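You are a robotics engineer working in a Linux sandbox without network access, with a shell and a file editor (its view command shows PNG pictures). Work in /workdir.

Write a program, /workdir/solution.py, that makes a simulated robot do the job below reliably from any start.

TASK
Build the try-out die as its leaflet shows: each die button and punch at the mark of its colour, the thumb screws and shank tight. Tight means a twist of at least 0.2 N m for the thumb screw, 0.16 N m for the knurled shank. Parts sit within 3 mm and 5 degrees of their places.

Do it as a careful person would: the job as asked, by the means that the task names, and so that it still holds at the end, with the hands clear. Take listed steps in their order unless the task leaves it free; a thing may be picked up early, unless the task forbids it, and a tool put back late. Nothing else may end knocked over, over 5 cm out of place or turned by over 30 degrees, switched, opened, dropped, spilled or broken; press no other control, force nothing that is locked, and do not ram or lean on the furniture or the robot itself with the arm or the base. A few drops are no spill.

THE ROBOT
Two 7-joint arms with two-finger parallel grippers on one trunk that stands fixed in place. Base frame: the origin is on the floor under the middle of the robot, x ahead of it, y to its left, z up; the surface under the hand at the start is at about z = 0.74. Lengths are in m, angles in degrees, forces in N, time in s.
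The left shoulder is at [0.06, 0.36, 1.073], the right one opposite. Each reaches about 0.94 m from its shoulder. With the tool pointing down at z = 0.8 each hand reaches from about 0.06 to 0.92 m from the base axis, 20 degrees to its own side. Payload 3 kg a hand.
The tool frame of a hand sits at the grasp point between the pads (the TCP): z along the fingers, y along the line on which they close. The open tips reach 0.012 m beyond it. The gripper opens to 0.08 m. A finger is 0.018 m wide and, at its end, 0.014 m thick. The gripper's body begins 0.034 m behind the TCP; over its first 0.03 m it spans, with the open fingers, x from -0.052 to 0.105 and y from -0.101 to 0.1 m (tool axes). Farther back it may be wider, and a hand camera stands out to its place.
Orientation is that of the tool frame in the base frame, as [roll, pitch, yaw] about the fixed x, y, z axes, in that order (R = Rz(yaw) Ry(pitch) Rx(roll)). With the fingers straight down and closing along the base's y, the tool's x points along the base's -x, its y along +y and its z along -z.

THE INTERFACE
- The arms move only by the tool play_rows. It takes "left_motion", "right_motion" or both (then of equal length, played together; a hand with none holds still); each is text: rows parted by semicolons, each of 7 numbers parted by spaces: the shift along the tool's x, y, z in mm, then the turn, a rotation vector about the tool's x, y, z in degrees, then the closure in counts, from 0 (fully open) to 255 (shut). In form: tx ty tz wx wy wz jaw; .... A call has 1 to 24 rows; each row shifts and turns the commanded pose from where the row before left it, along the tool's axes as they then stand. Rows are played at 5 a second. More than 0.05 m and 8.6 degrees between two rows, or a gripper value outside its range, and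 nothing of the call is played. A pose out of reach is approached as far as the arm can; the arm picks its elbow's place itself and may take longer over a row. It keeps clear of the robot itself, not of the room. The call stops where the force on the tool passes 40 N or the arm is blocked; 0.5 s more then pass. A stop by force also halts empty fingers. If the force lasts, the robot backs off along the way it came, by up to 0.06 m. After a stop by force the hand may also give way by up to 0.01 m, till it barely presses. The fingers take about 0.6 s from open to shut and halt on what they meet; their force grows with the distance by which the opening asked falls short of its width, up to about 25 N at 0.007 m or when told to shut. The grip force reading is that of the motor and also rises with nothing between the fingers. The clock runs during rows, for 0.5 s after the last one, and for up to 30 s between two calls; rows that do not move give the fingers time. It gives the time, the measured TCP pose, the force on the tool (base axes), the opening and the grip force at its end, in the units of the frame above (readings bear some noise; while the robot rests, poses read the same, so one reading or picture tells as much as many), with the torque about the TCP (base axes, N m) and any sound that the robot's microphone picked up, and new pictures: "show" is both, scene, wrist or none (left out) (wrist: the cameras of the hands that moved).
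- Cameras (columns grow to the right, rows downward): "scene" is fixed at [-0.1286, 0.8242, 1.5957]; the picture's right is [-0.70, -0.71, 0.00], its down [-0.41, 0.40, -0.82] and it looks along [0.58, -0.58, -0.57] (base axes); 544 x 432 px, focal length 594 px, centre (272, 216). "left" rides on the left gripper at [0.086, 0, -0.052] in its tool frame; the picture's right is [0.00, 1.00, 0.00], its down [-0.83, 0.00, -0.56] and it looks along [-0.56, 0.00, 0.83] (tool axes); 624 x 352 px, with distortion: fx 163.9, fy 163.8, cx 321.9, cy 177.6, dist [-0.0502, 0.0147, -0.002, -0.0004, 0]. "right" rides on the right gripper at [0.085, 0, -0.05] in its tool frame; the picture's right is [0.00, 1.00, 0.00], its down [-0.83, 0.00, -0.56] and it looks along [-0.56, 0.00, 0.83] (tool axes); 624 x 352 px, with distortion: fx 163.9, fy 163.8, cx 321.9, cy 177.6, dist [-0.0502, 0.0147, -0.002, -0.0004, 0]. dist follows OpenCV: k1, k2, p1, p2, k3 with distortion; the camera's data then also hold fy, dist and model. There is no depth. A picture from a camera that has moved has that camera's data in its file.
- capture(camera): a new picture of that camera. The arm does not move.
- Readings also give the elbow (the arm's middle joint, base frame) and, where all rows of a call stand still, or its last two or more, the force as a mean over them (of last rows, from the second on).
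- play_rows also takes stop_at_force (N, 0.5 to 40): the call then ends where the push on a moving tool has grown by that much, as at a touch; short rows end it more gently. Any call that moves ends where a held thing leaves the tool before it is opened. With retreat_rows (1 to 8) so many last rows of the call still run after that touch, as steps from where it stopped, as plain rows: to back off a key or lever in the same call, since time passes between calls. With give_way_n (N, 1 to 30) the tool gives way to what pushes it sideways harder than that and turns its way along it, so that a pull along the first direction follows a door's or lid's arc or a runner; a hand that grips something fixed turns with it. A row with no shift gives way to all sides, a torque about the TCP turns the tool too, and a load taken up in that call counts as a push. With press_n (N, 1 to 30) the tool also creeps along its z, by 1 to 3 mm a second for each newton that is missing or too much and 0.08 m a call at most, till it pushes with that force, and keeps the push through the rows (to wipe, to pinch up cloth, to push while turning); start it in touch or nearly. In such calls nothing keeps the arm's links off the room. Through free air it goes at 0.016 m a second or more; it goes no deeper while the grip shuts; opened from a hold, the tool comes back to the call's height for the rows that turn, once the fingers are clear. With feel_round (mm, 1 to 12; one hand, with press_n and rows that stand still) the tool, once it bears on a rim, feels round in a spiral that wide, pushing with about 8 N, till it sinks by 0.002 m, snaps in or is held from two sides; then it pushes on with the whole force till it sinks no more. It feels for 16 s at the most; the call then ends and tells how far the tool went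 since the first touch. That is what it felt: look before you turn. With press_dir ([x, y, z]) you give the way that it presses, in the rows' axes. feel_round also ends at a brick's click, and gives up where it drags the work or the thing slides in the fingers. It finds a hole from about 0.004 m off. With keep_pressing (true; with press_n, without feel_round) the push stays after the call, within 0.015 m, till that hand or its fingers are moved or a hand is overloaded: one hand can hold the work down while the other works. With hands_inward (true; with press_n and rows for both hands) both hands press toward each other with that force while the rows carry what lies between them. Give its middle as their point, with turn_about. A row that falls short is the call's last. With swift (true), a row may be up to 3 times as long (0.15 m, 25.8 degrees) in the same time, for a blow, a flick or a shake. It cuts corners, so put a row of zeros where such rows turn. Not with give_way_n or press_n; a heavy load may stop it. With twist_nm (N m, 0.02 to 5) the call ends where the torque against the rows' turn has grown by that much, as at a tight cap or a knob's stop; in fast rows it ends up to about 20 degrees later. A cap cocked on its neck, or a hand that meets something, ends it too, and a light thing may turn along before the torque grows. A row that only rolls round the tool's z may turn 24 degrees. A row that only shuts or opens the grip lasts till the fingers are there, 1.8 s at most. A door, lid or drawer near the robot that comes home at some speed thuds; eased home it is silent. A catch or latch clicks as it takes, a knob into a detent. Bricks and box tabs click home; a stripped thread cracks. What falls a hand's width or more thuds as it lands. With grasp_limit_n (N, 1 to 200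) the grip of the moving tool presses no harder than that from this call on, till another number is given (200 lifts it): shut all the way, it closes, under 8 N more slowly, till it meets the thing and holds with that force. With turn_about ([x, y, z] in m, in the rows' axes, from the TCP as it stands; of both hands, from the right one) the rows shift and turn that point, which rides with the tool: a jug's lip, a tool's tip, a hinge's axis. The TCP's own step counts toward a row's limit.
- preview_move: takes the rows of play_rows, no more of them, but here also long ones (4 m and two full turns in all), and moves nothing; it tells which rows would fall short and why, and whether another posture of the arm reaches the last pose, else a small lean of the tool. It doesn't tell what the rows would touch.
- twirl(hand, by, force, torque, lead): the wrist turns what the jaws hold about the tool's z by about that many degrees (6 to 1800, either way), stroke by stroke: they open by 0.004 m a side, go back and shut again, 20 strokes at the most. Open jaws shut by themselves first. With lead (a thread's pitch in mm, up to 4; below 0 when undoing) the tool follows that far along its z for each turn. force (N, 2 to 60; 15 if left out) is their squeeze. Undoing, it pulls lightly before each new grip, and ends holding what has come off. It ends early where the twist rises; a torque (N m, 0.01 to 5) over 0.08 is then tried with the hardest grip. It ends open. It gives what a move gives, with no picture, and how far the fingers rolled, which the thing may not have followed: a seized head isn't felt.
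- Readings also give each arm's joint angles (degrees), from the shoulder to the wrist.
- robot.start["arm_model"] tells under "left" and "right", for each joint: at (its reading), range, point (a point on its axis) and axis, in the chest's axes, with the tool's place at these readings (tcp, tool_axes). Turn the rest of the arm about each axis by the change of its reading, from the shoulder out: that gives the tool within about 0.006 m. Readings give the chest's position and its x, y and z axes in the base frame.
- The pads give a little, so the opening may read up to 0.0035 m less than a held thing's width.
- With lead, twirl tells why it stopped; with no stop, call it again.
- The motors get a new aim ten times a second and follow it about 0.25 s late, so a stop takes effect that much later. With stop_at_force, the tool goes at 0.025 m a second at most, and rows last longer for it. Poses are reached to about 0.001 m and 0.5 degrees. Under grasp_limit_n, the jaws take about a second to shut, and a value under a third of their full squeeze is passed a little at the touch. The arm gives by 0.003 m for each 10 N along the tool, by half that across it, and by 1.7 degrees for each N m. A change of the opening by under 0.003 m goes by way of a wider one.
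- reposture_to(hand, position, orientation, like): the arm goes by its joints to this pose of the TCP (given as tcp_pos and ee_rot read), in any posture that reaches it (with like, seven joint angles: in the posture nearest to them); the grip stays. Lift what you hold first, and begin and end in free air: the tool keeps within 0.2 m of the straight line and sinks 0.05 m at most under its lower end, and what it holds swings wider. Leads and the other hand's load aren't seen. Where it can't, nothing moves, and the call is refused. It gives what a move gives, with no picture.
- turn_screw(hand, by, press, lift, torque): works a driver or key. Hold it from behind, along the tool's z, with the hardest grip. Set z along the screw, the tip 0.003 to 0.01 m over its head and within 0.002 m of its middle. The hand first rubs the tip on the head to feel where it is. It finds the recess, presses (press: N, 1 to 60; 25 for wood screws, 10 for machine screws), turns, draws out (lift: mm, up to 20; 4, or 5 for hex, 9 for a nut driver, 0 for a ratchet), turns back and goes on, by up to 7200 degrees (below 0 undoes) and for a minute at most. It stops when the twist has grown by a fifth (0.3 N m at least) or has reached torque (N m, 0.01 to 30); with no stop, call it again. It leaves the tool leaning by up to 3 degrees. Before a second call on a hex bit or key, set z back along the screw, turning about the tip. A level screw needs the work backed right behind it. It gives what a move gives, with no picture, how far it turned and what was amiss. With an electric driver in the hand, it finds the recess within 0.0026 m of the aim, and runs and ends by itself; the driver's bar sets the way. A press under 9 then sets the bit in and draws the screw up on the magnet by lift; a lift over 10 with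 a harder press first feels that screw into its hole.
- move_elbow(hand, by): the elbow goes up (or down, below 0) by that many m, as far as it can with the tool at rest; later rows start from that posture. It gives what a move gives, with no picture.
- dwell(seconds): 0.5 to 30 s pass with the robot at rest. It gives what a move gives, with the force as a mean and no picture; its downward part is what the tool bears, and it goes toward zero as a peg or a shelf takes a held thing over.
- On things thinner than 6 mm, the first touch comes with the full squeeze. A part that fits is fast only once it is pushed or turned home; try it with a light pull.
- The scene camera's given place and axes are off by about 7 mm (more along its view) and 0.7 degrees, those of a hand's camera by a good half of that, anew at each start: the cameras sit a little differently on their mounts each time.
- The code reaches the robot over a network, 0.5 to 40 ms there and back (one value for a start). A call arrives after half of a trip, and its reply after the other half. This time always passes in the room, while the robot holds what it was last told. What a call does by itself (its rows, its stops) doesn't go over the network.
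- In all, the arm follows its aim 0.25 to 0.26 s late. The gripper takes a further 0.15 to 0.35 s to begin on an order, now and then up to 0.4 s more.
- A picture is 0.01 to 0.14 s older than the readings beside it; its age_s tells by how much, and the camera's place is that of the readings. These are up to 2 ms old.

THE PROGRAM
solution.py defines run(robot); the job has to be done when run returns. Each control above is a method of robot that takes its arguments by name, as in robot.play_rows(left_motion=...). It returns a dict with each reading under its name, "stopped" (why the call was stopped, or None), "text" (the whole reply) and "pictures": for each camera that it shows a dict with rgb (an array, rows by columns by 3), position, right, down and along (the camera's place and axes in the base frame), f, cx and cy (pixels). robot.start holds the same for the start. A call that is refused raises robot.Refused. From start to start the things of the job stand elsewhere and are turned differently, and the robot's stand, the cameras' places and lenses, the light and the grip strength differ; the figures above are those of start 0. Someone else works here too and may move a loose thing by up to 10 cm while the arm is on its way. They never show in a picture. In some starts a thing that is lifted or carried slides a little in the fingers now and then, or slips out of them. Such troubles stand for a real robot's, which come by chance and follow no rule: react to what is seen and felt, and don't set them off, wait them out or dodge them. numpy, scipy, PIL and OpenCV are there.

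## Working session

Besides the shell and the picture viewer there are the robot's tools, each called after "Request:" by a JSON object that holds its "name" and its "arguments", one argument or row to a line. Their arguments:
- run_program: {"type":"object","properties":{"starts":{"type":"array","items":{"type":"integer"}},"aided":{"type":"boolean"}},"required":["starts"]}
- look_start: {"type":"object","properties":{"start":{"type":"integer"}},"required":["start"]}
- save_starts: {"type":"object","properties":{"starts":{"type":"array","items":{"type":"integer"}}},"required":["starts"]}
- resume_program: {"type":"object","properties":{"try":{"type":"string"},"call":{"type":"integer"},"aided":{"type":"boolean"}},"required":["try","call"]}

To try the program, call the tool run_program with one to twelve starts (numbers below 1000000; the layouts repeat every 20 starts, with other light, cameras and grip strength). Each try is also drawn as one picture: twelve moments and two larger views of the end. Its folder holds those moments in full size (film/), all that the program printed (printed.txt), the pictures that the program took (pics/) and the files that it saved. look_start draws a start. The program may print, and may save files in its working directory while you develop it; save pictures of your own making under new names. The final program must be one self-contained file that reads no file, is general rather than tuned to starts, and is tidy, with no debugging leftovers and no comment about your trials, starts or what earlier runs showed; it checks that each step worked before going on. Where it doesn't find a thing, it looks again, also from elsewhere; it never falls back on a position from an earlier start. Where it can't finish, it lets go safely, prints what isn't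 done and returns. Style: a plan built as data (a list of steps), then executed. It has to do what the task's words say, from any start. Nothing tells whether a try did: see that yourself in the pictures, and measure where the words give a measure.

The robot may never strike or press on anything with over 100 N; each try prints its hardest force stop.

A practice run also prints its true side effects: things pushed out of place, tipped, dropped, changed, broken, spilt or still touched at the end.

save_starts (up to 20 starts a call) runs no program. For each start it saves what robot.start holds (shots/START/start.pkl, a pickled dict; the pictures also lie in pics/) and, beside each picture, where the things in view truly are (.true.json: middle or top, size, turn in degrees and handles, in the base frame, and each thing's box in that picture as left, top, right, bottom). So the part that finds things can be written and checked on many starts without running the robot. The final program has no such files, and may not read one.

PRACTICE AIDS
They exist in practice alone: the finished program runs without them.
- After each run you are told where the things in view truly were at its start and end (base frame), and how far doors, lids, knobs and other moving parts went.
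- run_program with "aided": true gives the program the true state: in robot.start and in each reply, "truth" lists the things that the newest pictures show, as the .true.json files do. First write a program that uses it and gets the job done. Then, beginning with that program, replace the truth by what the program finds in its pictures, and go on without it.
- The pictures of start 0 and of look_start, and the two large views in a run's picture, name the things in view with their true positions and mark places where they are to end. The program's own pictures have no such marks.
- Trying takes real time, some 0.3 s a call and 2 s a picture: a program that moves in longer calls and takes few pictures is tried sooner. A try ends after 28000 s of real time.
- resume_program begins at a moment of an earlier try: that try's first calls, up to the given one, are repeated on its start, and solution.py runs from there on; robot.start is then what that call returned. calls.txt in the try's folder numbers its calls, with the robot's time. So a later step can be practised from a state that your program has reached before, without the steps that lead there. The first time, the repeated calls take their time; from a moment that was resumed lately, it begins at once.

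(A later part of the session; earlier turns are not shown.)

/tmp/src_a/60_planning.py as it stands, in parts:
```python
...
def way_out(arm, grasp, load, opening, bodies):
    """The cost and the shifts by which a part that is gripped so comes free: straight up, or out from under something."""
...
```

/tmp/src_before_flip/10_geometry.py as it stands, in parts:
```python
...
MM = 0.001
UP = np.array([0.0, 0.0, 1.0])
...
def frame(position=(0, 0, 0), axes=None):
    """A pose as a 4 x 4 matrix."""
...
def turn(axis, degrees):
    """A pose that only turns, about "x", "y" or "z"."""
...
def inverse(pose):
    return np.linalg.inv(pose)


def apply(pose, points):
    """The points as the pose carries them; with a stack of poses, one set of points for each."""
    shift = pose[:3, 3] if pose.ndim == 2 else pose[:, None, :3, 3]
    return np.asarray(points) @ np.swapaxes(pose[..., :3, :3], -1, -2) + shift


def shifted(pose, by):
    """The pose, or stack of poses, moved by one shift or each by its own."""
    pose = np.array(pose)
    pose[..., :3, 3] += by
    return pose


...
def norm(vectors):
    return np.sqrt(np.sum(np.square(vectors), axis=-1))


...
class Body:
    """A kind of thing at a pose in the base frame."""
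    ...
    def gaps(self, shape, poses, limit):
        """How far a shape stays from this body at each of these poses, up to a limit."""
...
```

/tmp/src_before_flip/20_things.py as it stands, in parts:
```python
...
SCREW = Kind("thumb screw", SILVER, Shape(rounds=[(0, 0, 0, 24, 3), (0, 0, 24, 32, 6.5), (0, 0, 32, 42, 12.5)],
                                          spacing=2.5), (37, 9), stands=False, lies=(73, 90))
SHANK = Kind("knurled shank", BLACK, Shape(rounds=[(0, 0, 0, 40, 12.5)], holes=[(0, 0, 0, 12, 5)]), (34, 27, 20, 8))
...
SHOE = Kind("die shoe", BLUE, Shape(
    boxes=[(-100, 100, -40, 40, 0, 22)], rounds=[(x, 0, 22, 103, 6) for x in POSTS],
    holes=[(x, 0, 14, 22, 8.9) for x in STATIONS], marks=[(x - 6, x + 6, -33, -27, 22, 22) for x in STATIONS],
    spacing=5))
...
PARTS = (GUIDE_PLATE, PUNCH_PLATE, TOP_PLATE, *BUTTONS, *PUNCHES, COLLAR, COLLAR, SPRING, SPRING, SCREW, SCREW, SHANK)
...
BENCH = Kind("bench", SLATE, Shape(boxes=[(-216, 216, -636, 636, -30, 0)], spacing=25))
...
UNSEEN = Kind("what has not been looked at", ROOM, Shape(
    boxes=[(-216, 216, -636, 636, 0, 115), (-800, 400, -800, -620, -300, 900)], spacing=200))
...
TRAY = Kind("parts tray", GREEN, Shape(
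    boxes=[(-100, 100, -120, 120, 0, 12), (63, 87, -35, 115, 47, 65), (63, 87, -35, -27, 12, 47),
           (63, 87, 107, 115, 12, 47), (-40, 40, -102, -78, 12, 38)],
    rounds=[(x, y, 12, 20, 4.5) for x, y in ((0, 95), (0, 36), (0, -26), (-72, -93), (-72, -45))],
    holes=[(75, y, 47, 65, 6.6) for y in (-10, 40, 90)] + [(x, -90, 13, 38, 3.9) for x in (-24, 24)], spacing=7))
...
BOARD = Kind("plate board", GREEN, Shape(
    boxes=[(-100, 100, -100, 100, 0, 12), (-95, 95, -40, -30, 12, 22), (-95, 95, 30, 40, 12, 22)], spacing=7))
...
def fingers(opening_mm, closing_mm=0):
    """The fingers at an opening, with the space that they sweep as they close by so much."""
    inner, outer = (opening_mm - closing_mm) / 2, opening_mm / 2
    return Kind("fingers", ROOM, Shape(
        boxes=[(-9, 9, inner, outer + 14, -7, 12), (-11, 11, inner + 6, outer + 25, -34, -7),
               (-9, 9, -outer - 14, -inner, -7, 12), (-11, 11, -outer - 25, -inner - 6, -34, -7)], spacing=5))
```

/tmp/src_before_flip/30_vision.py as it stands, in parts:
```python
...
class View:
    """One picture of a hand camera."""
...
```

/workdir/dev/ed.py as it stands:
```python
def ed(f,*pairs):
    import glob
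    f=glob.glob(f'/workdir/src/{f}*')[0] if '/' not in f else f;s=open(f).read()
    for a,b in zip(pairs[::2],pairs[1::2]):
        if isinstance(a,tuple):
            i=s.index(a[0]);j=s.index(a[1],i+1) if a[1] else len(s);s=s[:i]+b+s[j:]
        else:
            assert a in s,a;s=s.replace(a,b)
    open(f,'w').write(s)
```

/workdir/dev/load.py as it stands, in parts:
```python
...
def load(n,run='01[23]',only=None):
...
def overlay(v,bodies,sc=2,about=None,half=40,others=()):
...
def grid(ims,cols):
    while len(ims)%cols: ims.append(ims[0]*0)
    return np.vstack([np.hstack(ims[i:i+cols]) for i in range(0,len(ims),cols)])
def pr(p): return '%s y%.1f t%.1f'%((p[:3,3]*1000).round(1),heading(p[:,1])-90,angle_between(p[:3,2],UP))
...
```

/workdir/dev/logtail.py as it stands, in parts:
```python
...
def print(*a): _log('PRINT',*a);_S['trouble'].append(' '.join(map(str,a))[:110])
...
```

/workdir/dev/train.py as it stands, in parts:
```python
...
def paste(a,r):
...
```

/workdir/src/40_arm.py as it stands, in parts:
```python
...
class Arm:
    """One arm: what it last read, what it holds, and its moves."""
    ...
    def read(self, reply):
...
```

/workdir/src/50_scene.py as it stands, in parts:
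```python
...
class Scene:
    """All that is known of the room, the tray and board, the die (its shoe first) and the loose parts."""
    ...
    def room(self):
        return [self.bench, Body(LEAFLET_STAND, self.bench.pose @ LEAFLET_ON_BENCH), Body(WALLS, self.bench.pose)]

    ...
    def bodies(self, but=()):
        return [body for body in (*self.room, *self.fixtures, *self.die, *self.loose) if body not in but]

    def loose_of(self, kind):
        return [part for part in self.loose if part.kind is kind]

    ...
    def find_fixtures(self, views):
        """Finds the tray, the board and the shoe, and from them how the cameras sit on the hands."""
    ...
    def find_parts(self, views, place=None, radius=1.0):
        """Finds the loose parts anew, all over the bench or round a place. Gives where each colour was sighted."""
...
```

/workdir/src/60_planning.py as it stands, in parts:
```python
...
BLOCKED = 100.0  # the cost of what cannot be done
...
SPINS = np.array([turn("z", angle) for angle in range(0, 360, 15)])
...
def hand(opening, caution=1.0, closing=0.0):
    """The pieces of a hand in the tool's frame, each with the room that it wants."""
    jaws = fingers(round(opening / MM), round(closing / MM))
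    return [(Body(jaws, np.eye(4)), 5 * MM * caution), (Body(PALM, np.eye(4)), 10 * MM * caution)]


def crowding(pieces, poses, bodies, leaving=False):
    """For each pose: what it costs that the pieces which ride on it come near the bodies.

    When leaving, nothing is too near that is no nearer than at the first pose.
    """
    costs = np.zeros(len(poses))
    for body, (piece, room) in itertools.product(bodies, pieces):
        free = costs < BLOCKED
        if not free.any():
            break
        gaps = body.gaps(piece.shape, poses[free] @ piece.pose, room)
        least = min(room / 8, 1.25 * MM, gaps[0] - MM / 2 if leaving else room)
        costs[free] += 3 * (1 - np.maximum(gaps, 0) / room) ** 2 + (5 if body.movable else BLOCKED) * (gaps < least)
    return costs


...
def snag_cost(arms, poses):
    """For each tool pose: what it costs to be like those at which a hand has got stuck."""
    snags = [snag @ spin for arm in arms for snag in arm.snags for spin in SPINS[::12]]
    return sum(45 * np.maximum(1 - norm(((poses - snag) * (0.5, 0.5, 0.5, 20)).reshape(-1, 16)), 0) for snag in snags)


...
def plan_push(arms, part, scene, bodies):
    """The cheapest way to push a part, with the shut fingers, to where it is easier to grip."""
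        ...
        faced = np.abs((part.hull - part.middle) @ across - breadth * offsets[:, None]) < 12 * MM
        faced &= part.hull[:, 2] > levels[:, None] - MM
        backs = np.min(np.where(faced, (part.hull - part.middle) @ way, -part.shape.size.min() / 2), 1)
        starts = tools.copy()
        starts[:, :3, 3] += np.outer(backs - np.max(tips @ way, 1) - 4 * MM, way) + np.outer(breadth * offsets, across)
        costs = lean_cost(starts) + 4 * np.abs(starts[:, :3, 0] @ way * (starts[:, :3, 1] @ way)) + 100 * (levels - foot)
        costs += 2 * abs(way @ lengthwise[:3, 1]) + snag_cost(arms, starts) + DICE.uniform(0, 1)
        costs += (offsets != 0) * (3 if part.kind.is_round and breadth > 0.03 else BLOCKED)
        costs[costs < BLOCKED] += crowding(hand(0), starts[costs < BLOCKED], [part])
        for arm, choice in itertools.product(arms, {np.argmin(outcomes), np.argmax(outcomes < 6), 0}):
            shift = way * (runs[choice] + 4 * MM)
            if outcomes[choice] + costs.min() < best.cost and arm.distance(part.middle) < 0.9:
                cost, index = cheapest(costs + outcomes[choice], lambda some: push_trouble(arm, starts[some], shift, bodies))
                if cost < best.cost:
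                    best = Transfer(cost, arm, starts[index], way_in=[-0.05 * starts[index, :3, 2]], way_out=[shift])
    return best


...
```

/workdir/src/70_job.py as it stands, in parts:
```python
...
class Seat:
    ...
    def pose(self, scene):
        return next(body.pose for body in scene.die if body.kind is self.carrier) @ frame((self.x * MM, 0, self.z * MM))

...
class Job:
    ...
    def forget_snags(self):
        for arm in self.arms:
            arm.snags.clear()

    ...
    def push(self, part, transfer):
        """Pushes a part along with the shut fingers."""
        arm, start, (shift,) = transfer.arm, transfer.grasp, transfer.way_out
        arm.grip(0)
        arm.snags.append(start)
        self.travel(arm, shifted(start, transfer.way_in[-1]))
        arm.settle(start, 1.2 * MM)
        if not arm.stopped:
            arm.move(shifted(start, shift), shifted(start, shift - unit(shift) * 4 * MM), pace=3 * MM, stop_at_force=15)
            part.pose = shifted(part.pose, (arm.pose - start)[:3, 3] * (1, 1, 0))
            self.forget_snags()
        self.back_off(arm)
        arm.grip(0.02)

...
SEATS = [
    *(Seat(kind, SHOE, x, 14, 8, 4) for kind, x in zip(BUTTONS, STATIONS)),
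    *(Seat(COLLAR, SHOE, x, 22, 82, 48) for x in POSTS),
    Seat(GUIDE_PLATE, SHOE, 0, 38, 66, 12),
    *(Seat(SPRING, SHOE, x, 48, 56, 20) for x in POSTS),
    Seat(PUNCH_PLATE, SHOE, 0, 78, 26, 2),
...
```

```bash
cd /workdir; mkdir -p keep && cp solution.py keep/solution_029.py && rm -rf keep/src_029 && cp -r src keep/src_029; ls runs/029_start207 runs/029_start207/pics | head -20; ls runs/029_start207/pics | wc -l; head -c 1500 runs/029_start207/calls.txt; grep -n -i "passed\|force on" runs/029_start203/calls.txt | cut -c1-250 | head; python - <<'E'
from PIL import Image
ims=[Image.open(f'/workdir/runs/029_start{s}/film.png').crop((60,600,1280,1000)) for s in (201,203,206)]
o=Image.new('RGB',(1220,1200))
for i,m in enumerate(ims): o.paste(m,(0,400*i))
o.save('/tmp/o.png')
E
```

```text
runs/029_start207:
calls.txt
film
film.png
pics
printed.txt
solution.py

runs/029_start207/pics:
000_left.json
000_left.png
000_right.json
000_right.png
000_scene.json
000_scene.png
002_left.json
002_left.png
004_right.json
004_right.png
009_left.json
1230
1 1.1 s dwell
2 1.1 s capture
3 2.3 s dwell
4 2.3 s capture
5 6.6 s play_rows
6 8.5 s play_rows
7 9.6 s dwell
8 9.6 s capture
9 12.8 s play_rows
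10 15.3 s play_rows
11 16.3 s dwell
12 16.4 s capture
13 19.9 s play_rows
14 24.3 s play_rows
15 25.3 s dwell
16 25.4 s capture
17 28.5 s play_rows
18 29.5 s dwell
19 29.5 s capture
20 33.7 s play_rows
21 34.7 s dwell
22 34.7 s capture
23 36.9 s play_rows
24 37.9 s dwell
25 37.9 s capture
26 40.5 s play_rows
27 41.5 s dwell
28 41.6 s capture
29 43.8 s play_rows
30 44.8 s dwell
31 44.8 s capture
32 50.2 s play_rows
33 53.6 s play_rows
34 54.6 s dwell
35 54.6 s capture
36 57.2 s play_rows
37 58.2 s dwell
38 58.2 s capture
39 60.8 s play_rows
40 61.8 s dwell
41 61.8 s capture
42 65.0 s play_rows
43 66.0 s dwell
44 66.0 s capture
45 69.3 s play_rows
46 70.3 s dwell
47 70.3 s capture
48 72.5 s play_rows
49 73.5 s dwell
50 73.5 s capture
51 75.7 s play_rows
52 76.7 s dwell
53 76.8 s capture
54 79.3 s play_rows
55 80.3 s dwell
56 80.4 s capture
57 114.5 s play_rows
58 120.7 s play_rows
59 122.5 s play_rows
60 123.6 s dwell
61 123.6 s capture
62 125.1 s play_rows
63 128.0 s play_rows
64 129.1 s play_rows
65 130.4 s play_rows
66 134.6 s play_rows
67 138.7 s play_rows
68 140.0 s play_rows
69 141.4 s play_rows
70 143.5 s play_rows
71 145.0 s play_rows
72 147.1 s play_rows
73 148.1 s dwell
74 148.1 s capture
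75 149.8 s play_rows
76 150.9 s dwell
77 150.9 s capture
78 153.0 s play_rows
79 154.1 s dwell
80 154.1 s capture
81 159.5 s play_rows
82 1
```

View /tmp/o.png

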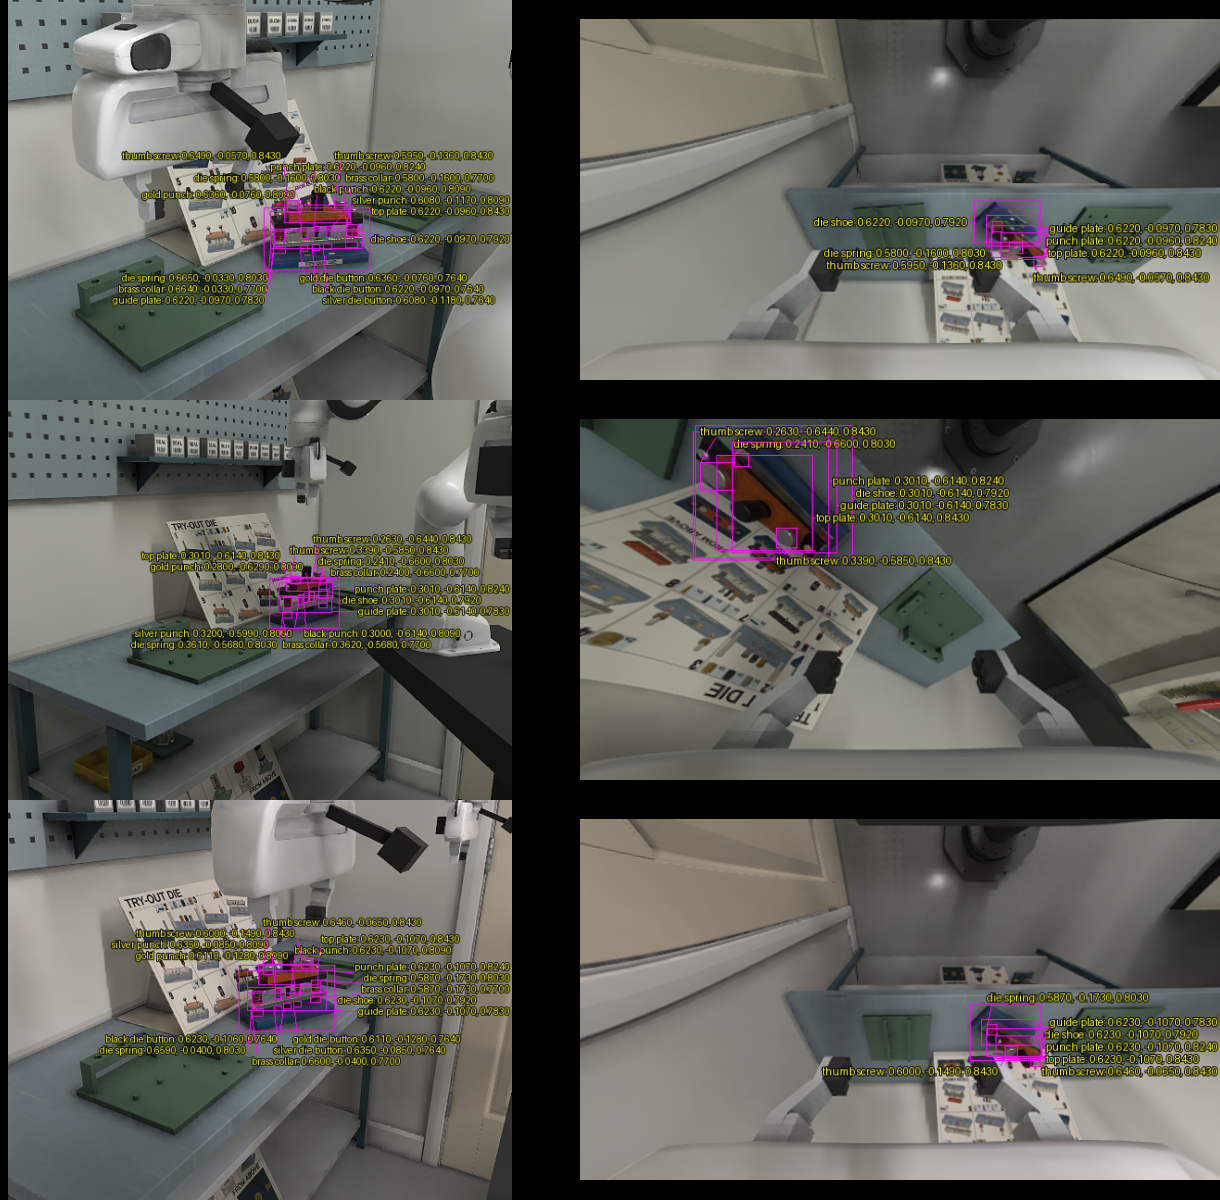

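View /workdir/runs/029_start207/film.png

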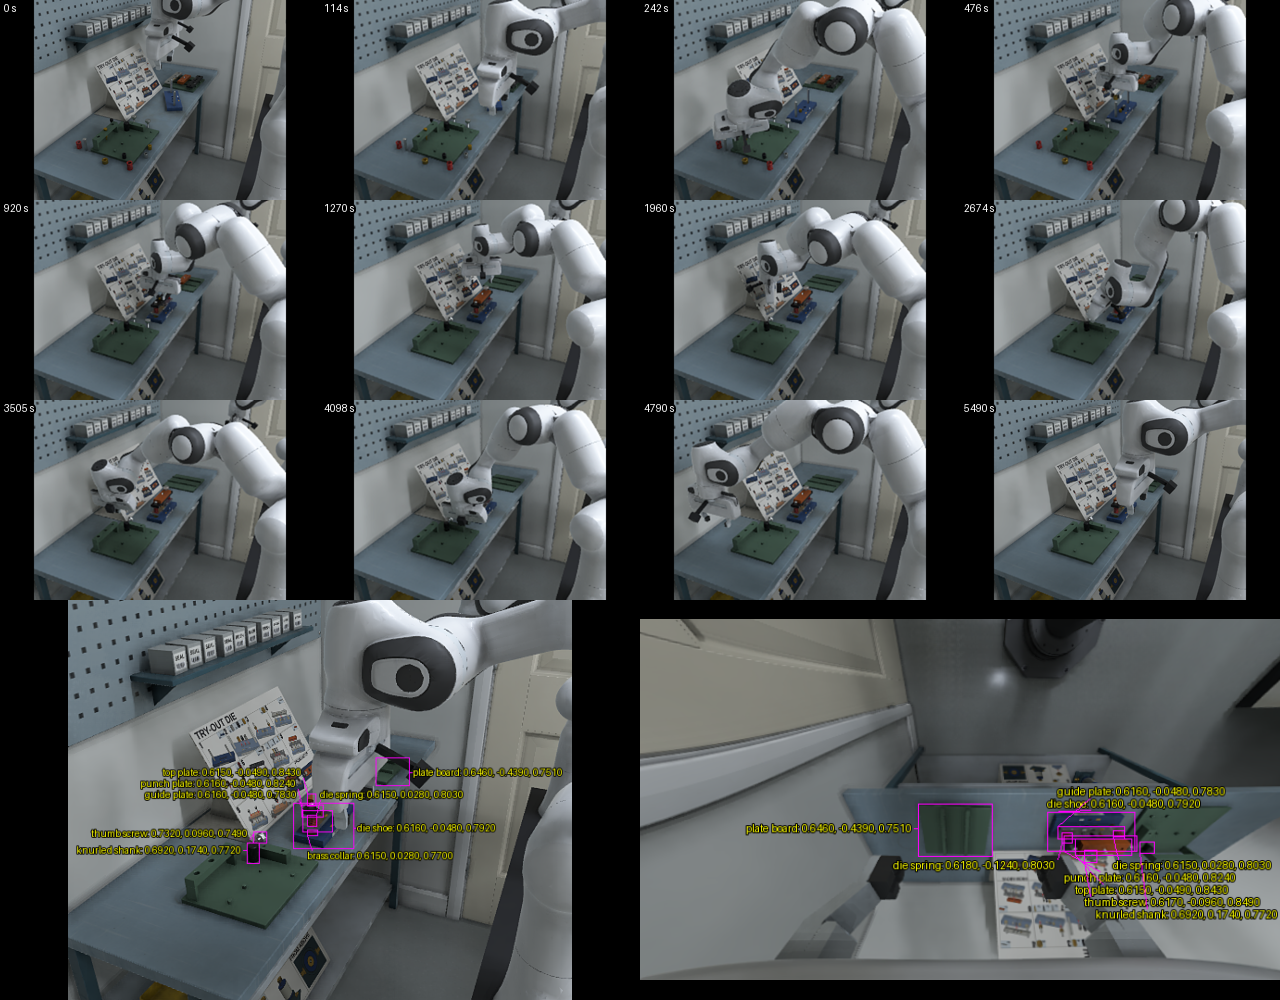

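```bash
cd /workdir && python - <<'E'
from PIL import Image,ImageDraw
import glob,json,re,numpy as np
def pics(s): return sorted([f for f in glob.glob(f'/workdir/runs/029_start{s}/pics/*.png') if 'scene' not in f],key=lambda f:int(f.split('/')[-1].split('_')[0]))
o=Image.new('RGB',(1248,3*260))
for i,s in enumerate((201,203,206)):
    for j,f in enumerate(pics(s)[-3:-1]): o.paste(Image.open(f).crop((0,0,624,260)).rotate(180),(624*j,260*i))
o.save('/tmp/o.png')
P=pics(207);print(len(P),open(P[200].replace('png','json')).read())
T={int(l.split()[0]):float(l.split()[1]) for l in open('/workdir/runs/029_start207/calls.txt')}
for f in P:
    n=int(f.split('/')[-1].split('_')[0])
    if n and 1300<T[n]<2100:
        j=json.load(open(f.replace('png','json')));print(n,f[-8:-4],int(T[n]),np.round(np.array(j['position'])*1000).astype(int),end=' | ')
E
```

```text
614 {"position": [0.5521, 0.166, 0.8842], "right": [0.2631, 0.9648, -0.001], "down": [0.7967, -0.2167, 0.5641], "along": [0.544, -0.1492, -0.8257], "f": 163.9, "cx": 321.9, "cy": 177.6, "fy": 163.8, "dist": [-0.0502, 0.0147, -0.002, -0.0004, 0], "model": "radial", "age_s": 0.127}
741 left 1300 [ 632 -100  967] | 744 left 1311 [698 -46 967] | 747 left 1317 [ 663 -182  966] | 750 left 1328 [762  78 899] | 753 left 1333 [715 165 898] | 756 left 1336 [679  26 919] | 761 left 1342 [616  73 857] | 767 left 1349 [617  73 857] | 775 left 1377 [608 -36 940] | 778 left 1391 [558  53 940] | 781 left 1395 [655 100 918] | 784 left 1399 [639  -9 897] | 787 left 1404 [753  62 897] | 790 left 1407 [747 104 904] | 793 left 1411 [755 189 883] | 797 left 1415 [639  74 885] | 810 left 1433 [592  65 884] | 814 left 1442 [503  58 883] | 817 left 1446 [562 145 884] | 820 left 1450 [649 146 885] | 823 left 1455 [638  -2 905] | 827 left 1459 [745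  87 885] | 840 left 1512 [594  65 885] | 843 left 1515 [530 152 885] | 846 left 1531 [465  44 905] | 850 left 1547 [507  20 950] | 853 left 1550 [504 224 950] | 856 left 1555 [507 421 952] | 859 left 1558 [720 509 969] | 862 left 1563 [719 365 971] | 865 left 1567 [720 218 971] | 868 left 1570 [720  75 970] | 872 ight 1575 [ 509 -576  957] | 875 ight 1594 [ 511 -377  956] | 878 ight 1603 [ 508 -176  956] | 881 ight 1611 [723 -79 976] | 884 ight 1616 [ 720 -225  976] | 887 ight 1619 [ 722 -368  977] | 890 ight 1623 [ 722 -514  976] | 895 left 1628 [618  95 905] | 898 left 1631 [744 107 904] | 901 left 1637 [724 187 846] | 914 left 1679 [594  66 885] | 917 left 1682 [504  59 884] | 920 left 1687 [552 166 884] | 923 left 1690 [651  46 903] | 926 left 1694 [650 178 885] | 929 left 1699 [790 130 904] | 944 left 1727 [592  69 884] | 947 left 1730 [478  17 905] | 950 left 1735 [530 154 884] | 953 left 1741 [643  41 888] | 956 left 1748 [626 150 888] | 959 left 1755 [740 101 887] | 973 left 1810 [593  70 884] | 976 left 1814 [503 114 883] | 979 left 1820 [599 182 884] | 982 left 1837 [527 128 933] | 985 left 1851 [527 323 934] | 988 left 1855 [742 412 954] | 991 left 1859 [740 268 954] | 995 left 1869 [744 112 954] | 1000 ight 1875 [ 530 -673  939] | 1003 ight 1879 [ 530 -474  940] | 1006 ight 1882 [ 530 -272  938] | 1009 ight 1888 [530 -73 940] | 1012 ight 1907 [ 742  -26 1001] | 1017 ight 1922 [ 742 -176 1000] | 1021 ight 1927 [ 743 -316  960] | 1026 ight 1934 [ 742 -465  961] | 1029 ight 1938 [ 742 -611  959] | 1033 left 1942 [652  45 903] | 1036 left 1948 [638 194 902] | 1039 left 1965 [744 108 884] | 1053 left 1994 [593  68 884] | 1058 left 2002 [691 111 884] | 1061 left 2007 [595 179 884] | 1064 left 2010 [743 108 904] | 1067 left 2013 [724 186 846] | 1070 left 2019 [635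  93 865] | 1083 left 2059 [592  64 884] | 1086 left 2062 [465  47 904] | 1089 left 2067 [574 173 885] | 1092 left 2071 [643  67 906] | 1095 left 2078 [678 194 885] | 1098 left 2080 [792 127 905] | Traceback (most recent call last):
  File "<stdin>", line 12, in <module>
KeyError: 2715
```

View /tmp/o.png

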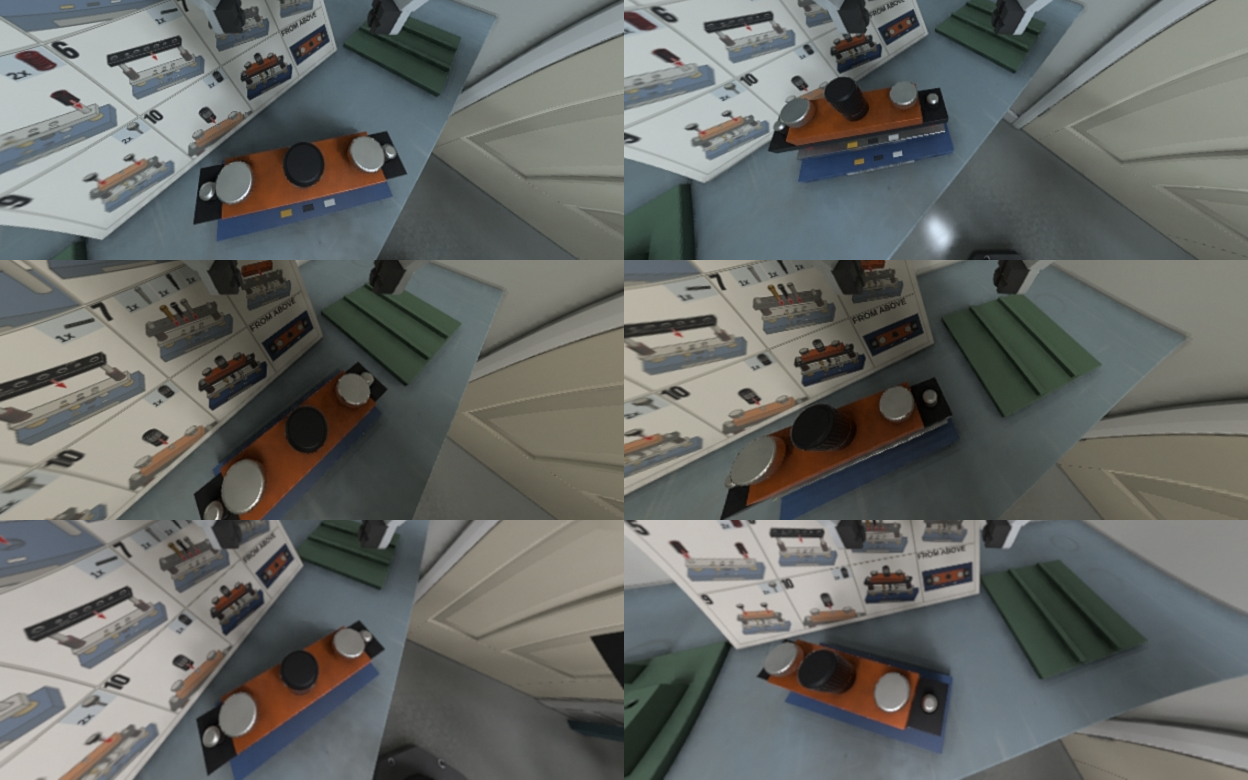

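```bash
cd /workdir && cat > dev/pp.py <<'E'
# pp.py RUN_START x y z half n n n: crops of a plain run's pictures round a place
import sys,glob,json,numpy as np,cv2
r,s=sys.argv[1].split('_');P=np.array(sys.argv[2:5],float)/1000;h=int(sys.argv[5]);o=[]
for n in sys.argv[6:]:
    f=glob.glob(f'/workdir/runs/{int(r):03d}_start{s}/pics/{int(n):03d}_*t.png')[0];j=json.load(open(f[:-3]+'json'));im=cv2.imread(f)
    c=np.array([j[k] for k in('right','down','along')])@(P-j['position']);u=cv2.projectPoints(c[None],np.zeros(3),np.zeros(3),np.array([[j['f'],0,j['cx']],[0,j['fy'],j['cy']],[0,0,1]]),np.array(j['dist'],float))[0].ravel()
    u=np.clip(u,h,(624-h,352-h)).astype(int);im=cv2.resize(im[u[1]-h:u[1]+h,u[0]-h:u[0]+h][::-1,::-1],(250,250),interpolation=cv2.INTER_CUBIC);cv2.putText(im,n,(3,15),0,.5,(0,255,255));o.append(im)
while len(o)%5:o.append(o[0]*0)
cv2.imwrite('/tmp/o.png',np.vstack([np.hstack(o[i:i+5]) for i in range(0,len(o),5)]))
E
python dev/pp.py 29_207 700 96 750 70 753 761 767 775 781 784 787 790 793 797 810 814 820 823 827 840 895 898 901 914
```

```text
(no output)
```

View /tmp/o.png

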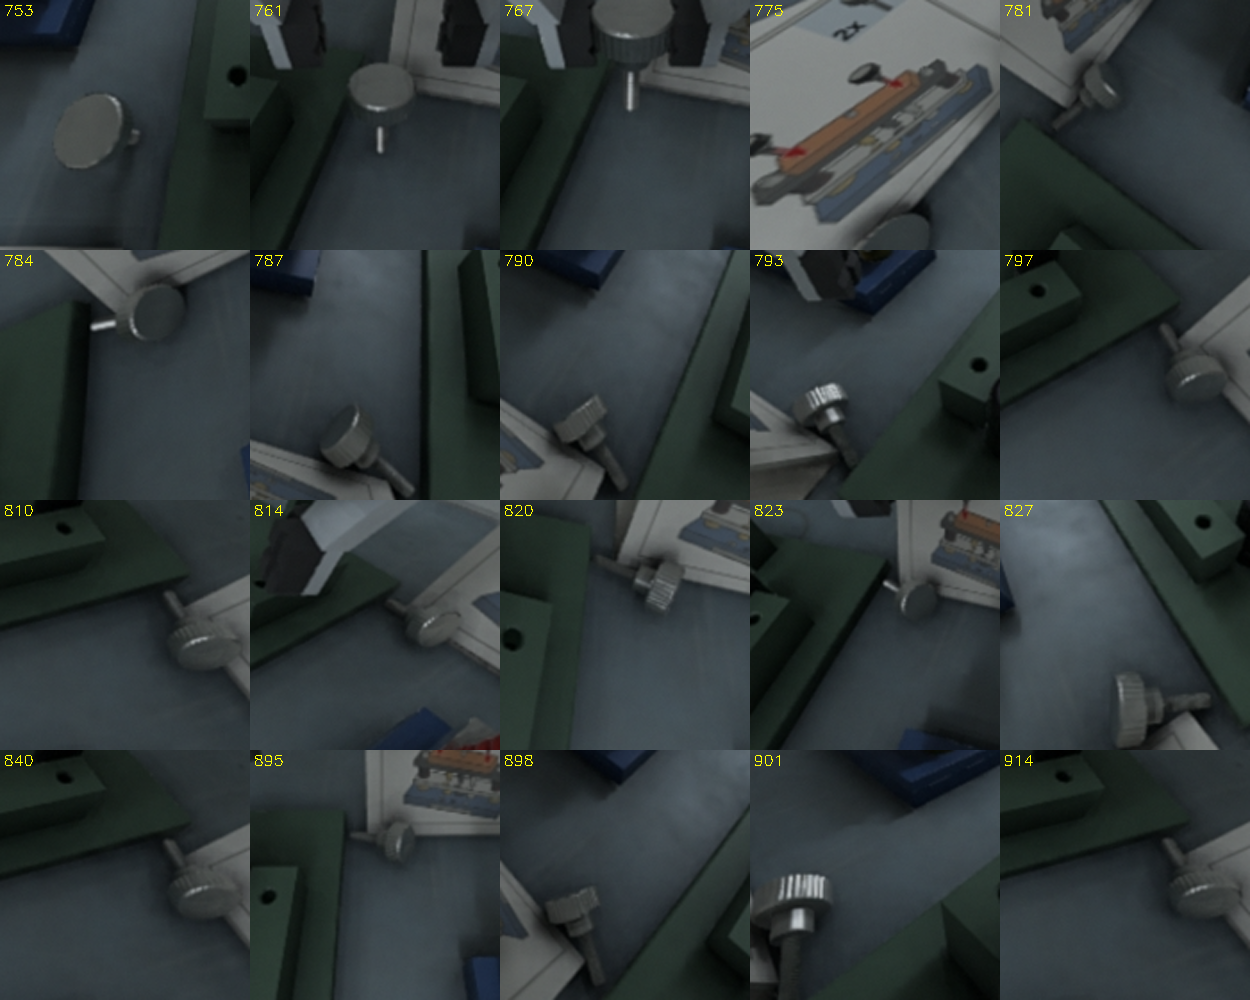

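Request:
{"name": "save_starts", "arguments": {
  "starts": [207,203]
}}

```text
shots/207: start.pkl, pics/000_scene.true.json, pics/000_right.true.json, pics/000_left.true.json
shots/203: start.pkl, pics/000_scene.true.json, pics/000_right.true.json, pics/000_left.true.json
```

```bash
cd /workdir && cat > dev/pl.py <<'E'
# replay of a plain (unlogged) run from its pictures
exec(open('/workdir/dev/load.py').read())
import json,os
KINDS={k.name:k for k in (*PARTS,SHOE,TRAY,BOARD,BENCH,UNSEEN)}
class Plain:
    def __init__(s,run,n):
        s.dir=f'/workdir/runs/{int(run):03d}_start{n}';s.start=pickle.load(open(f'/workdir/shots/{n}/start.pkl','rb'));s.arms={k:Arm(s,k) for k in('left','right')};s.m={k:a.camera.mount.copy() for k,a in s.arms.items()}
        s.N=sorted({int(os.path.basename(f).split('_')[0]) for f in glob.glob(s.dir+'/pics/*t.png')})[1:]
        c=f'/tmp/plain_{run}_{n}.pkl'
        if not os.path.exists(c):
            V=[s.view(i) for i in s.N[:18]];S=Scene(V[:4]);S.find_fixtures(V[4:]);S.find_parts(V[4:])
            pickle.dump(([[(b.kind.name,b.pose) for b in g] for g in([S.bench],S.fixtures,S.die,S.loose)],{k:(a.camera.mount,a.camera.cast) for k,a in s.arms.items()}),open(c,'wb'))
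        s.g,M=pickle.load(open(c,'rb'))
        for k,a in s.arms.items(): a.camera.mount=M[k][0];a.camera.whites=[M[k][1]]*20
    def scene(s):
        sc=Scene.__new__(Scene);g=[[Body(KINDS[n],p.copy()) for n,p in x] for x in s.g];sc.bench=g[0][0];sc.fixtures,sc.die,sc.loose=g[1:];return sc
    def view(s,i,width=.08):
        f=glob.glob(f'{s.dir}/pics/{i:03d}_*t.png')[0];k='left' if 'left' in f else 'right';j=json.load(open(f[:-3]+'json'));j['rgb']=cv2.imread(f)[...,::-1]
        ax=Rotation.from_matrix(np.transpose([j[x] for x in('right','down','along')])).as_matrix()
        return View(j,s.arms[k].camera,frame(j['position'],ax)@inverse(s.m[k]),width)
E
cat > /tmp/a.py <<'E'
exec(open('/workdir/dev/pl.py').read())
R=Plain(29,207);sc=R.scene();sc.die[0].pose=frame((.616,-.048,.74))@turn('z',-89)
for s in SEATS[:-1]: sc.die.append(Body(s.kind,s.pose(sc)))
sc.loose=sc.loose_of(SHANK);arms=list(R.arms.values());ims=[]
for G in (787,790,793),(895,898,901),(953,956,959),(1033,1036,1039):
    V=[R.view(i) for i in G];sc.find_parts(V,np.array([.732,.096,.75]),.12);p=sc.loose_of(SCREW)[0];print(G,(p.middle/MM).round(1),p.pose[:3,2],p.tilt)
    ims+=[overlay(v,[p,sc.fixtures[0],sc.room[1]],4,p.middle,40) for v in V]
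    T=plan_push(arms,p,sc,sc.bodies(but=[p]));print(T.cost,T.arm.name,pr(T.grasp),T.grasp[:3,2],T.way_out,'tip',apply(T.grasp,UP*.012)/MM)
    ims.append(overlay(V[0],[Body(fingers(0),T.grasp)],4,p.middle,40))
cv2.imwrite('/tmp/o.png',grid(ims,4))
E
sleep 45; OMP_NUM_THREADS=1 python /tmp/a.py
```

```text
(787, 790, 793) [732.2  94.9 749.3] [-0.38 -0.87  0.31] 72.15177251681214
14.45834895364517 left [760.2 119.9 774.1] y-263.8 t158.0 [ 0.04 -0.37 -0.93] [array([-0.14, -0.02,  0.  ])] tip [760.67 115.44 762.96]
(895, 898, 901) [733.2  95.3 749. ] [-0.39 -0.87  0.29] 73.11888054730261
14.747557120643247 left [761.4 120.2 773.5] y-264.2 t158.0 [ 0.04 -0.37 -0.93] [array([-0.14, -0.01,  0.  ])] tip [761.82 115.69 762.36]
(953, 956, 959) [733.   95.3 749. ] [-0.39 -0.88  0.27] 74.41542535885931
14.088235693973967 left [761.1 120.2 773.2] y-264.2 t158.0 [ 0.04 -0.37 -0.93] [array([-0.14, -0.01,  0.  ])] tip [761.58 115.71 762.04]
(1033, 1036, 1039) [732.9  95.3 749.1] [-0.4  -0.87  0.3 ] 72.65197572695762
14.456973126767299 left [761.2 120.  773.7] y-264.6 t158.0 [ 0.04 -0.37 -0.93] [array([-0.14, -0.01,  0.  ])] tip [761.64 115.52 762.57]
```

View /tmp/o.png

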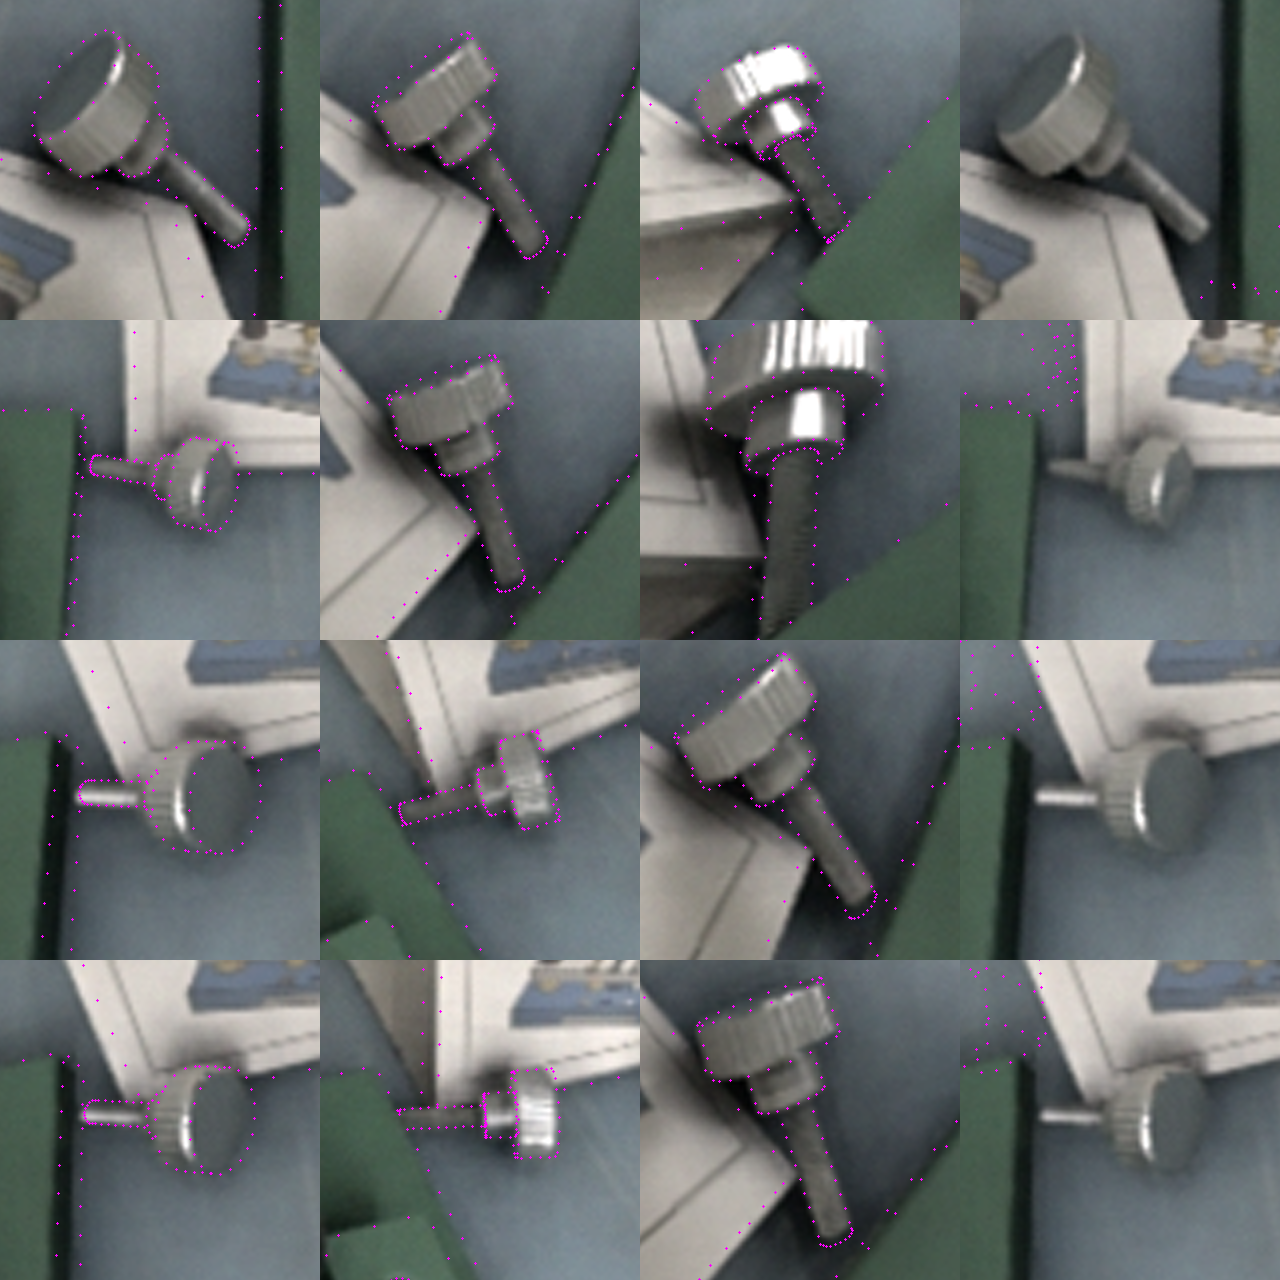

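```bash
cd /workdir && cat dev/p3.py; grep -n "snag" src/*.py dev/*.py | cut -c1-170
```

```text
# random-drop planner study; args: seeds
exec(open('/workdir/dev/p2.py').read().split("\nif __name__")[0])
@functools.cache
def base(n):
    arms,S,o=dragged(n);return arms,S,[(b.kind,b.pose) for b in S.loose],S.die[0]
def case(seed):
    r=np.random.default_rng(seed);n=seed%20;arms,S,L,shoe=base(n);S.loose=[Body(k,p) for k,p in L];S.die=[shoe];ALL=SEATS+[SHANK_SEAT];k=r.integers(len(ALL))
    for seat in ALL[:k+1]:
        p=min((p for p in S.loose if p.kind is seat.kind),key=lambda p:norm(p.middle-seat.pose(S)[:3,3]));S.loose.remove(p)
        if seat is not ALL[k]: S.die.append(Body(seat.kind,seat.pose(S)))
    B=S.bodies()
    while True:
        c=p.middle+(seat.pose(S)[:3,3]-p.middle)*max(r.uniform(-.6,1),0)+r.normal(size=3)*(.045 if p.kind.is_round else .01)
        t=r.choice([0,90,90,90,180]) if p.kind.is_round else 0
        if p.kind.ends_alike: t%=180
        if t==0 and not p.kind.stands: continue
        w=turn('z',r.uniform(0,360) if p.kind.is_round else heading(p.pose[:,0])+r.normal()*30)@turn('y',t);w=shifted(w,c-apply(w,p.shape.middle));w=shifted(w,UP*(BENCH_Z-apply(w,p.shape.hull)[:,2].min()))
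        for h in 0,.012,.022:
            q=Body(p.kind,shifted(w,UP*h))
            if min(b.gaps(q.shape,shifted(q.pose,UP*MM/2)[None],MM)[0] for b in B)>0 and (h==.022 and not p.kind.is_round and min(b.gaps(q.shape,shifted(q.pose,-UP*MM)[None],MM)[0] for b in B)<0 or min(b.distance(q.middle*(1,1,0)+UP*(BENCH_Z+h-MM)) for b in B)<0): S.loose.append(q);return arms,S,seat,q
if __name__=='__main__':
 for seed in map(int,sys.argv[1:]):
    arms,S,seat,q=case(seed);J=Dry(arms,S);T0=time.process_time();h=f'{seed} {short(q.kind)} T{q.tilt:.0f} {(apply(inverse(S.bench.pose),q.middle)/MM).round().astype(int)}'
    try: J.fit(seat)
    except Trouble as e: J.o.append('FAIL '+str(e)[-25:])
    print(h,'%.0fs'%(time.process_time()-T0),' | '.join(J.o),flush=True)
src/40_arm.py:64:        self.snags = []   # the grasps that have failed
src/60_planning.py:72:def snag_cost(arms, poses):
src/60_planning.py:74:    snags = [snag @ spin for arm in arms for snag in arm.snags for spin in SPINS[::12]]
src/60_planning.py:75:    return sum(45 * np.maximum(1 - norm(((poses - snag) * (0.5, 0.5, 0.5, 20)).reshape(-1, 16)), 0) for snag in snags)
src/60_planning.py:287:    costs += snag_cost(arms, grasps)
src/60_planning.py:442:        costs += 2 * abs(way @ lengthwise[:3, 1]) + snag_cost(arms, starts) + DICE.uniform(0, 1)
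src/70_job.py:159:    def forget_snags(self):
src/70_job.py:161:            arm.snags.clear()
src/70_job.py:167:        arm.snags.append(transfer.grasp)
src/70_job.py:189:        self.forget_snags()
src/70_job.py:192:            arm.snags.append(grasp)
src/70_job.py:310:        arm.snags.append(start)
src/70_job.py:316:            self.forget_snags()
```

```bash
cd /workdir && PYTHONPATH=dev python - <<'E'
from ed import ed
ed('40','''# the grasps that have failed''','''# the grasps and pushes that have been tried, each with where the part was''')
ed('60','''def snag_cost(arms, poses):
    """For each tool pose: what it costs to be like those at which a hand has got stuck."""
    snags = [snag @ spin for arm in arms for snag in arm.snags for spin in SPINS[::12]]
''','''def snag_cost(arms, part, poses):
    """For each tool pose: what it costs to be like those from which a hand has failed to move the part."""
    snags = [snag @ spin for arm in arms for snag, place in arm.snags for spin in SPINS[::12]
             if norm(place - part.middle) < 0.01]
''','snag_cost(arms, grasps)','snag_cost(arms, part, grasps)','snag_cost(arms, starts)','snag_cost(arms, part, starts)',
'''        costs[costs < BLOCKED] += crowding(hand(0), starts[costs < BLOCKED], [part])
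''','''        free = costs < BLOCKED
        bites = [-part.gaps(fingers(0).shape, shifted(starts[free], way * run), MM) for run in (0.01, 0.014, 0.018)]
        costs[free] += crowding(hand(0), starts[free], [part]) + BLOCKED * (np.max(bites, 0) < 2 * MM)
''')
ed('70','arm.snags.append(transfer.grasp)','arm.snags.append((transfer.grasp, part.middle))','arm.snags.append(grasp)','arm.snags.append((grasp, part.middle))','arm.snags.append(start)','arm.snags.append((start, part.middle))',
'''(1, 1, 0))
            self.forget_snags()
''','''(1, 1, 0))
''','''    def forget_snags(self):
        for arm in self.arms:
            arm.snags.clear()

''','','''        self.forget_snags()
''','''        for either in self.arms:
            either.snags.clear()
''')
E
cat dev/p2.py; cat > /tmp/a.py <<'E'
exec(open('/workdir/dev/pl.py').read())
R=Plain(29,207);sc=R.scene();sc.die[0].pose=frame((.616,-.048,.74))@turn('z',-89)
for s in SEATS[:-1]: sc.die.append(Body(s.kind,s.pose(sc)))
sc.loose=sc.loose_of(SHANK);arms=list(R.arms.values());ims=[]
V=[R.view(i) for i in (895,898,901)];sc.find_parts(V,np.array([.732,.096,.75]),.12);p=sc.loose_of(SCREW)[0]
for k in range(6):
    t=time.process_time();T=plan_push(arms,p,sc,sc.bodies(but=[p]))
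    if T.cost>=BLOCKED: print('blocked');break
    print('%.0fs'%(time.process_time()-t),round(T.cost,1),T.arm.name,pr(T.grasp),T.grasp[:3,2],T.way_out[0]/MM,'tip',apply(T.grasp,UP*.012)/MM);T.arm.snags.append((T.grasp,p.middle))
E
OMP_NUM_THREADS=1 python /tmp/a.py
```

```text
# kinematic dry run of the plan; N or N:seed (one part dropped at random)
exec(open('/workdir/dev/p1.py').read().split("\nif __name__")[0])
recognise=lambda rgb:(None,None)
Scene.find_die=lambda *a:None
Scene.went_down=lambda *a:True
class Dry(Job):
    def __init__(s,arms,S): s.arms,s.scene,s.fitted,s.o=arms,S,{},[]
    def inspect(s,kind,near): return min((p for p in s.scene.loose if p.kind is kind),key=lambda p:norm(p.middle-near)),[]
    def look_at(s,*a): return []
    def take(s,part,views,T): s.T,s.part,s.tilt=T,part,part.tilt;s.scene.loose.remove(part)
    def put(s,arm,place):
        T=s.T;c,g,f=plan_release(arm,T.hold,T.width,T.target,s.scene.bodies());goal=T.target.poses[g];seat=isinstance(place,Seat)
        arm.pose=shifted(T.grasp,T.way_out[-1]);arm.joints=arm.linkage.solve([arm.pose])[0][0];arm.width=T.width;arm.opening=0;arm.load=Body(s.part.kind,T.hold);bad=''
        try: route(arm,shifted(goal,UP*(T.target.slide+.015))@inverse(T.hold),s.scene)
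        except Trouble: bad=' NOROUTE'
        if T.cost>7 or not seat or bad: s.o.append(f"{short(s.part.kind)}{' T%.0f'%s.tilt*int(s.tilt>5)} {arm.name[0]}{T.cost:.0f} w{T.width/MM:.0f} L{lean(T.grasp):.0f}/{lean(goal@inverse(T.hold)):.0f}"+(f' f{f/MM:.0f}' if seat else f' >{(goal[:3,3]/MM).round().astype(int)} T{angle_between(goal[:3,2],UP):.0f}')+bad)
        s.scene.loose.append(Body(s.part.kind,goal))
    def push(s,part,T):
        st,sh=T.grasp,T.way_out[0];s.o.append(f'PUSH {short(part.kind)} {(sh[:2]/MM).round()} L{lean(st):.0f}');part.pose=shifted(part.pose,sh-unit(sh)*.004)
if __name__=='__main__':
 for n in map(int,sys.argv[1:]):
    arms,S,o=dragged(n);J=Dry(arms,S);T0=time.process_time()
    for seat in SEATS+[SHANK_SEAT]:
        try: J.fit(seat)
        except Trouble as e:
            J.o.append('FAIL '+str(e));pickle.dump([[(b.kind.name,b.pose) for b in g] for g in (S.die,S.loose)],open(f'/tmp/fail{n}.pkl','wb'));p=J.inspect(seat.kind,seat.pose(S)[:3,3])[0];S.loose.remove(p);S.die.append(Body(seat.kind,seat.pose(S)))
    print(n,len(o),(S.die[0].pose[:2,3]/MM).round(),'%.0fs'%(time.process_time()-T0),' | '.join(J.o),flush=True)
blocked
```

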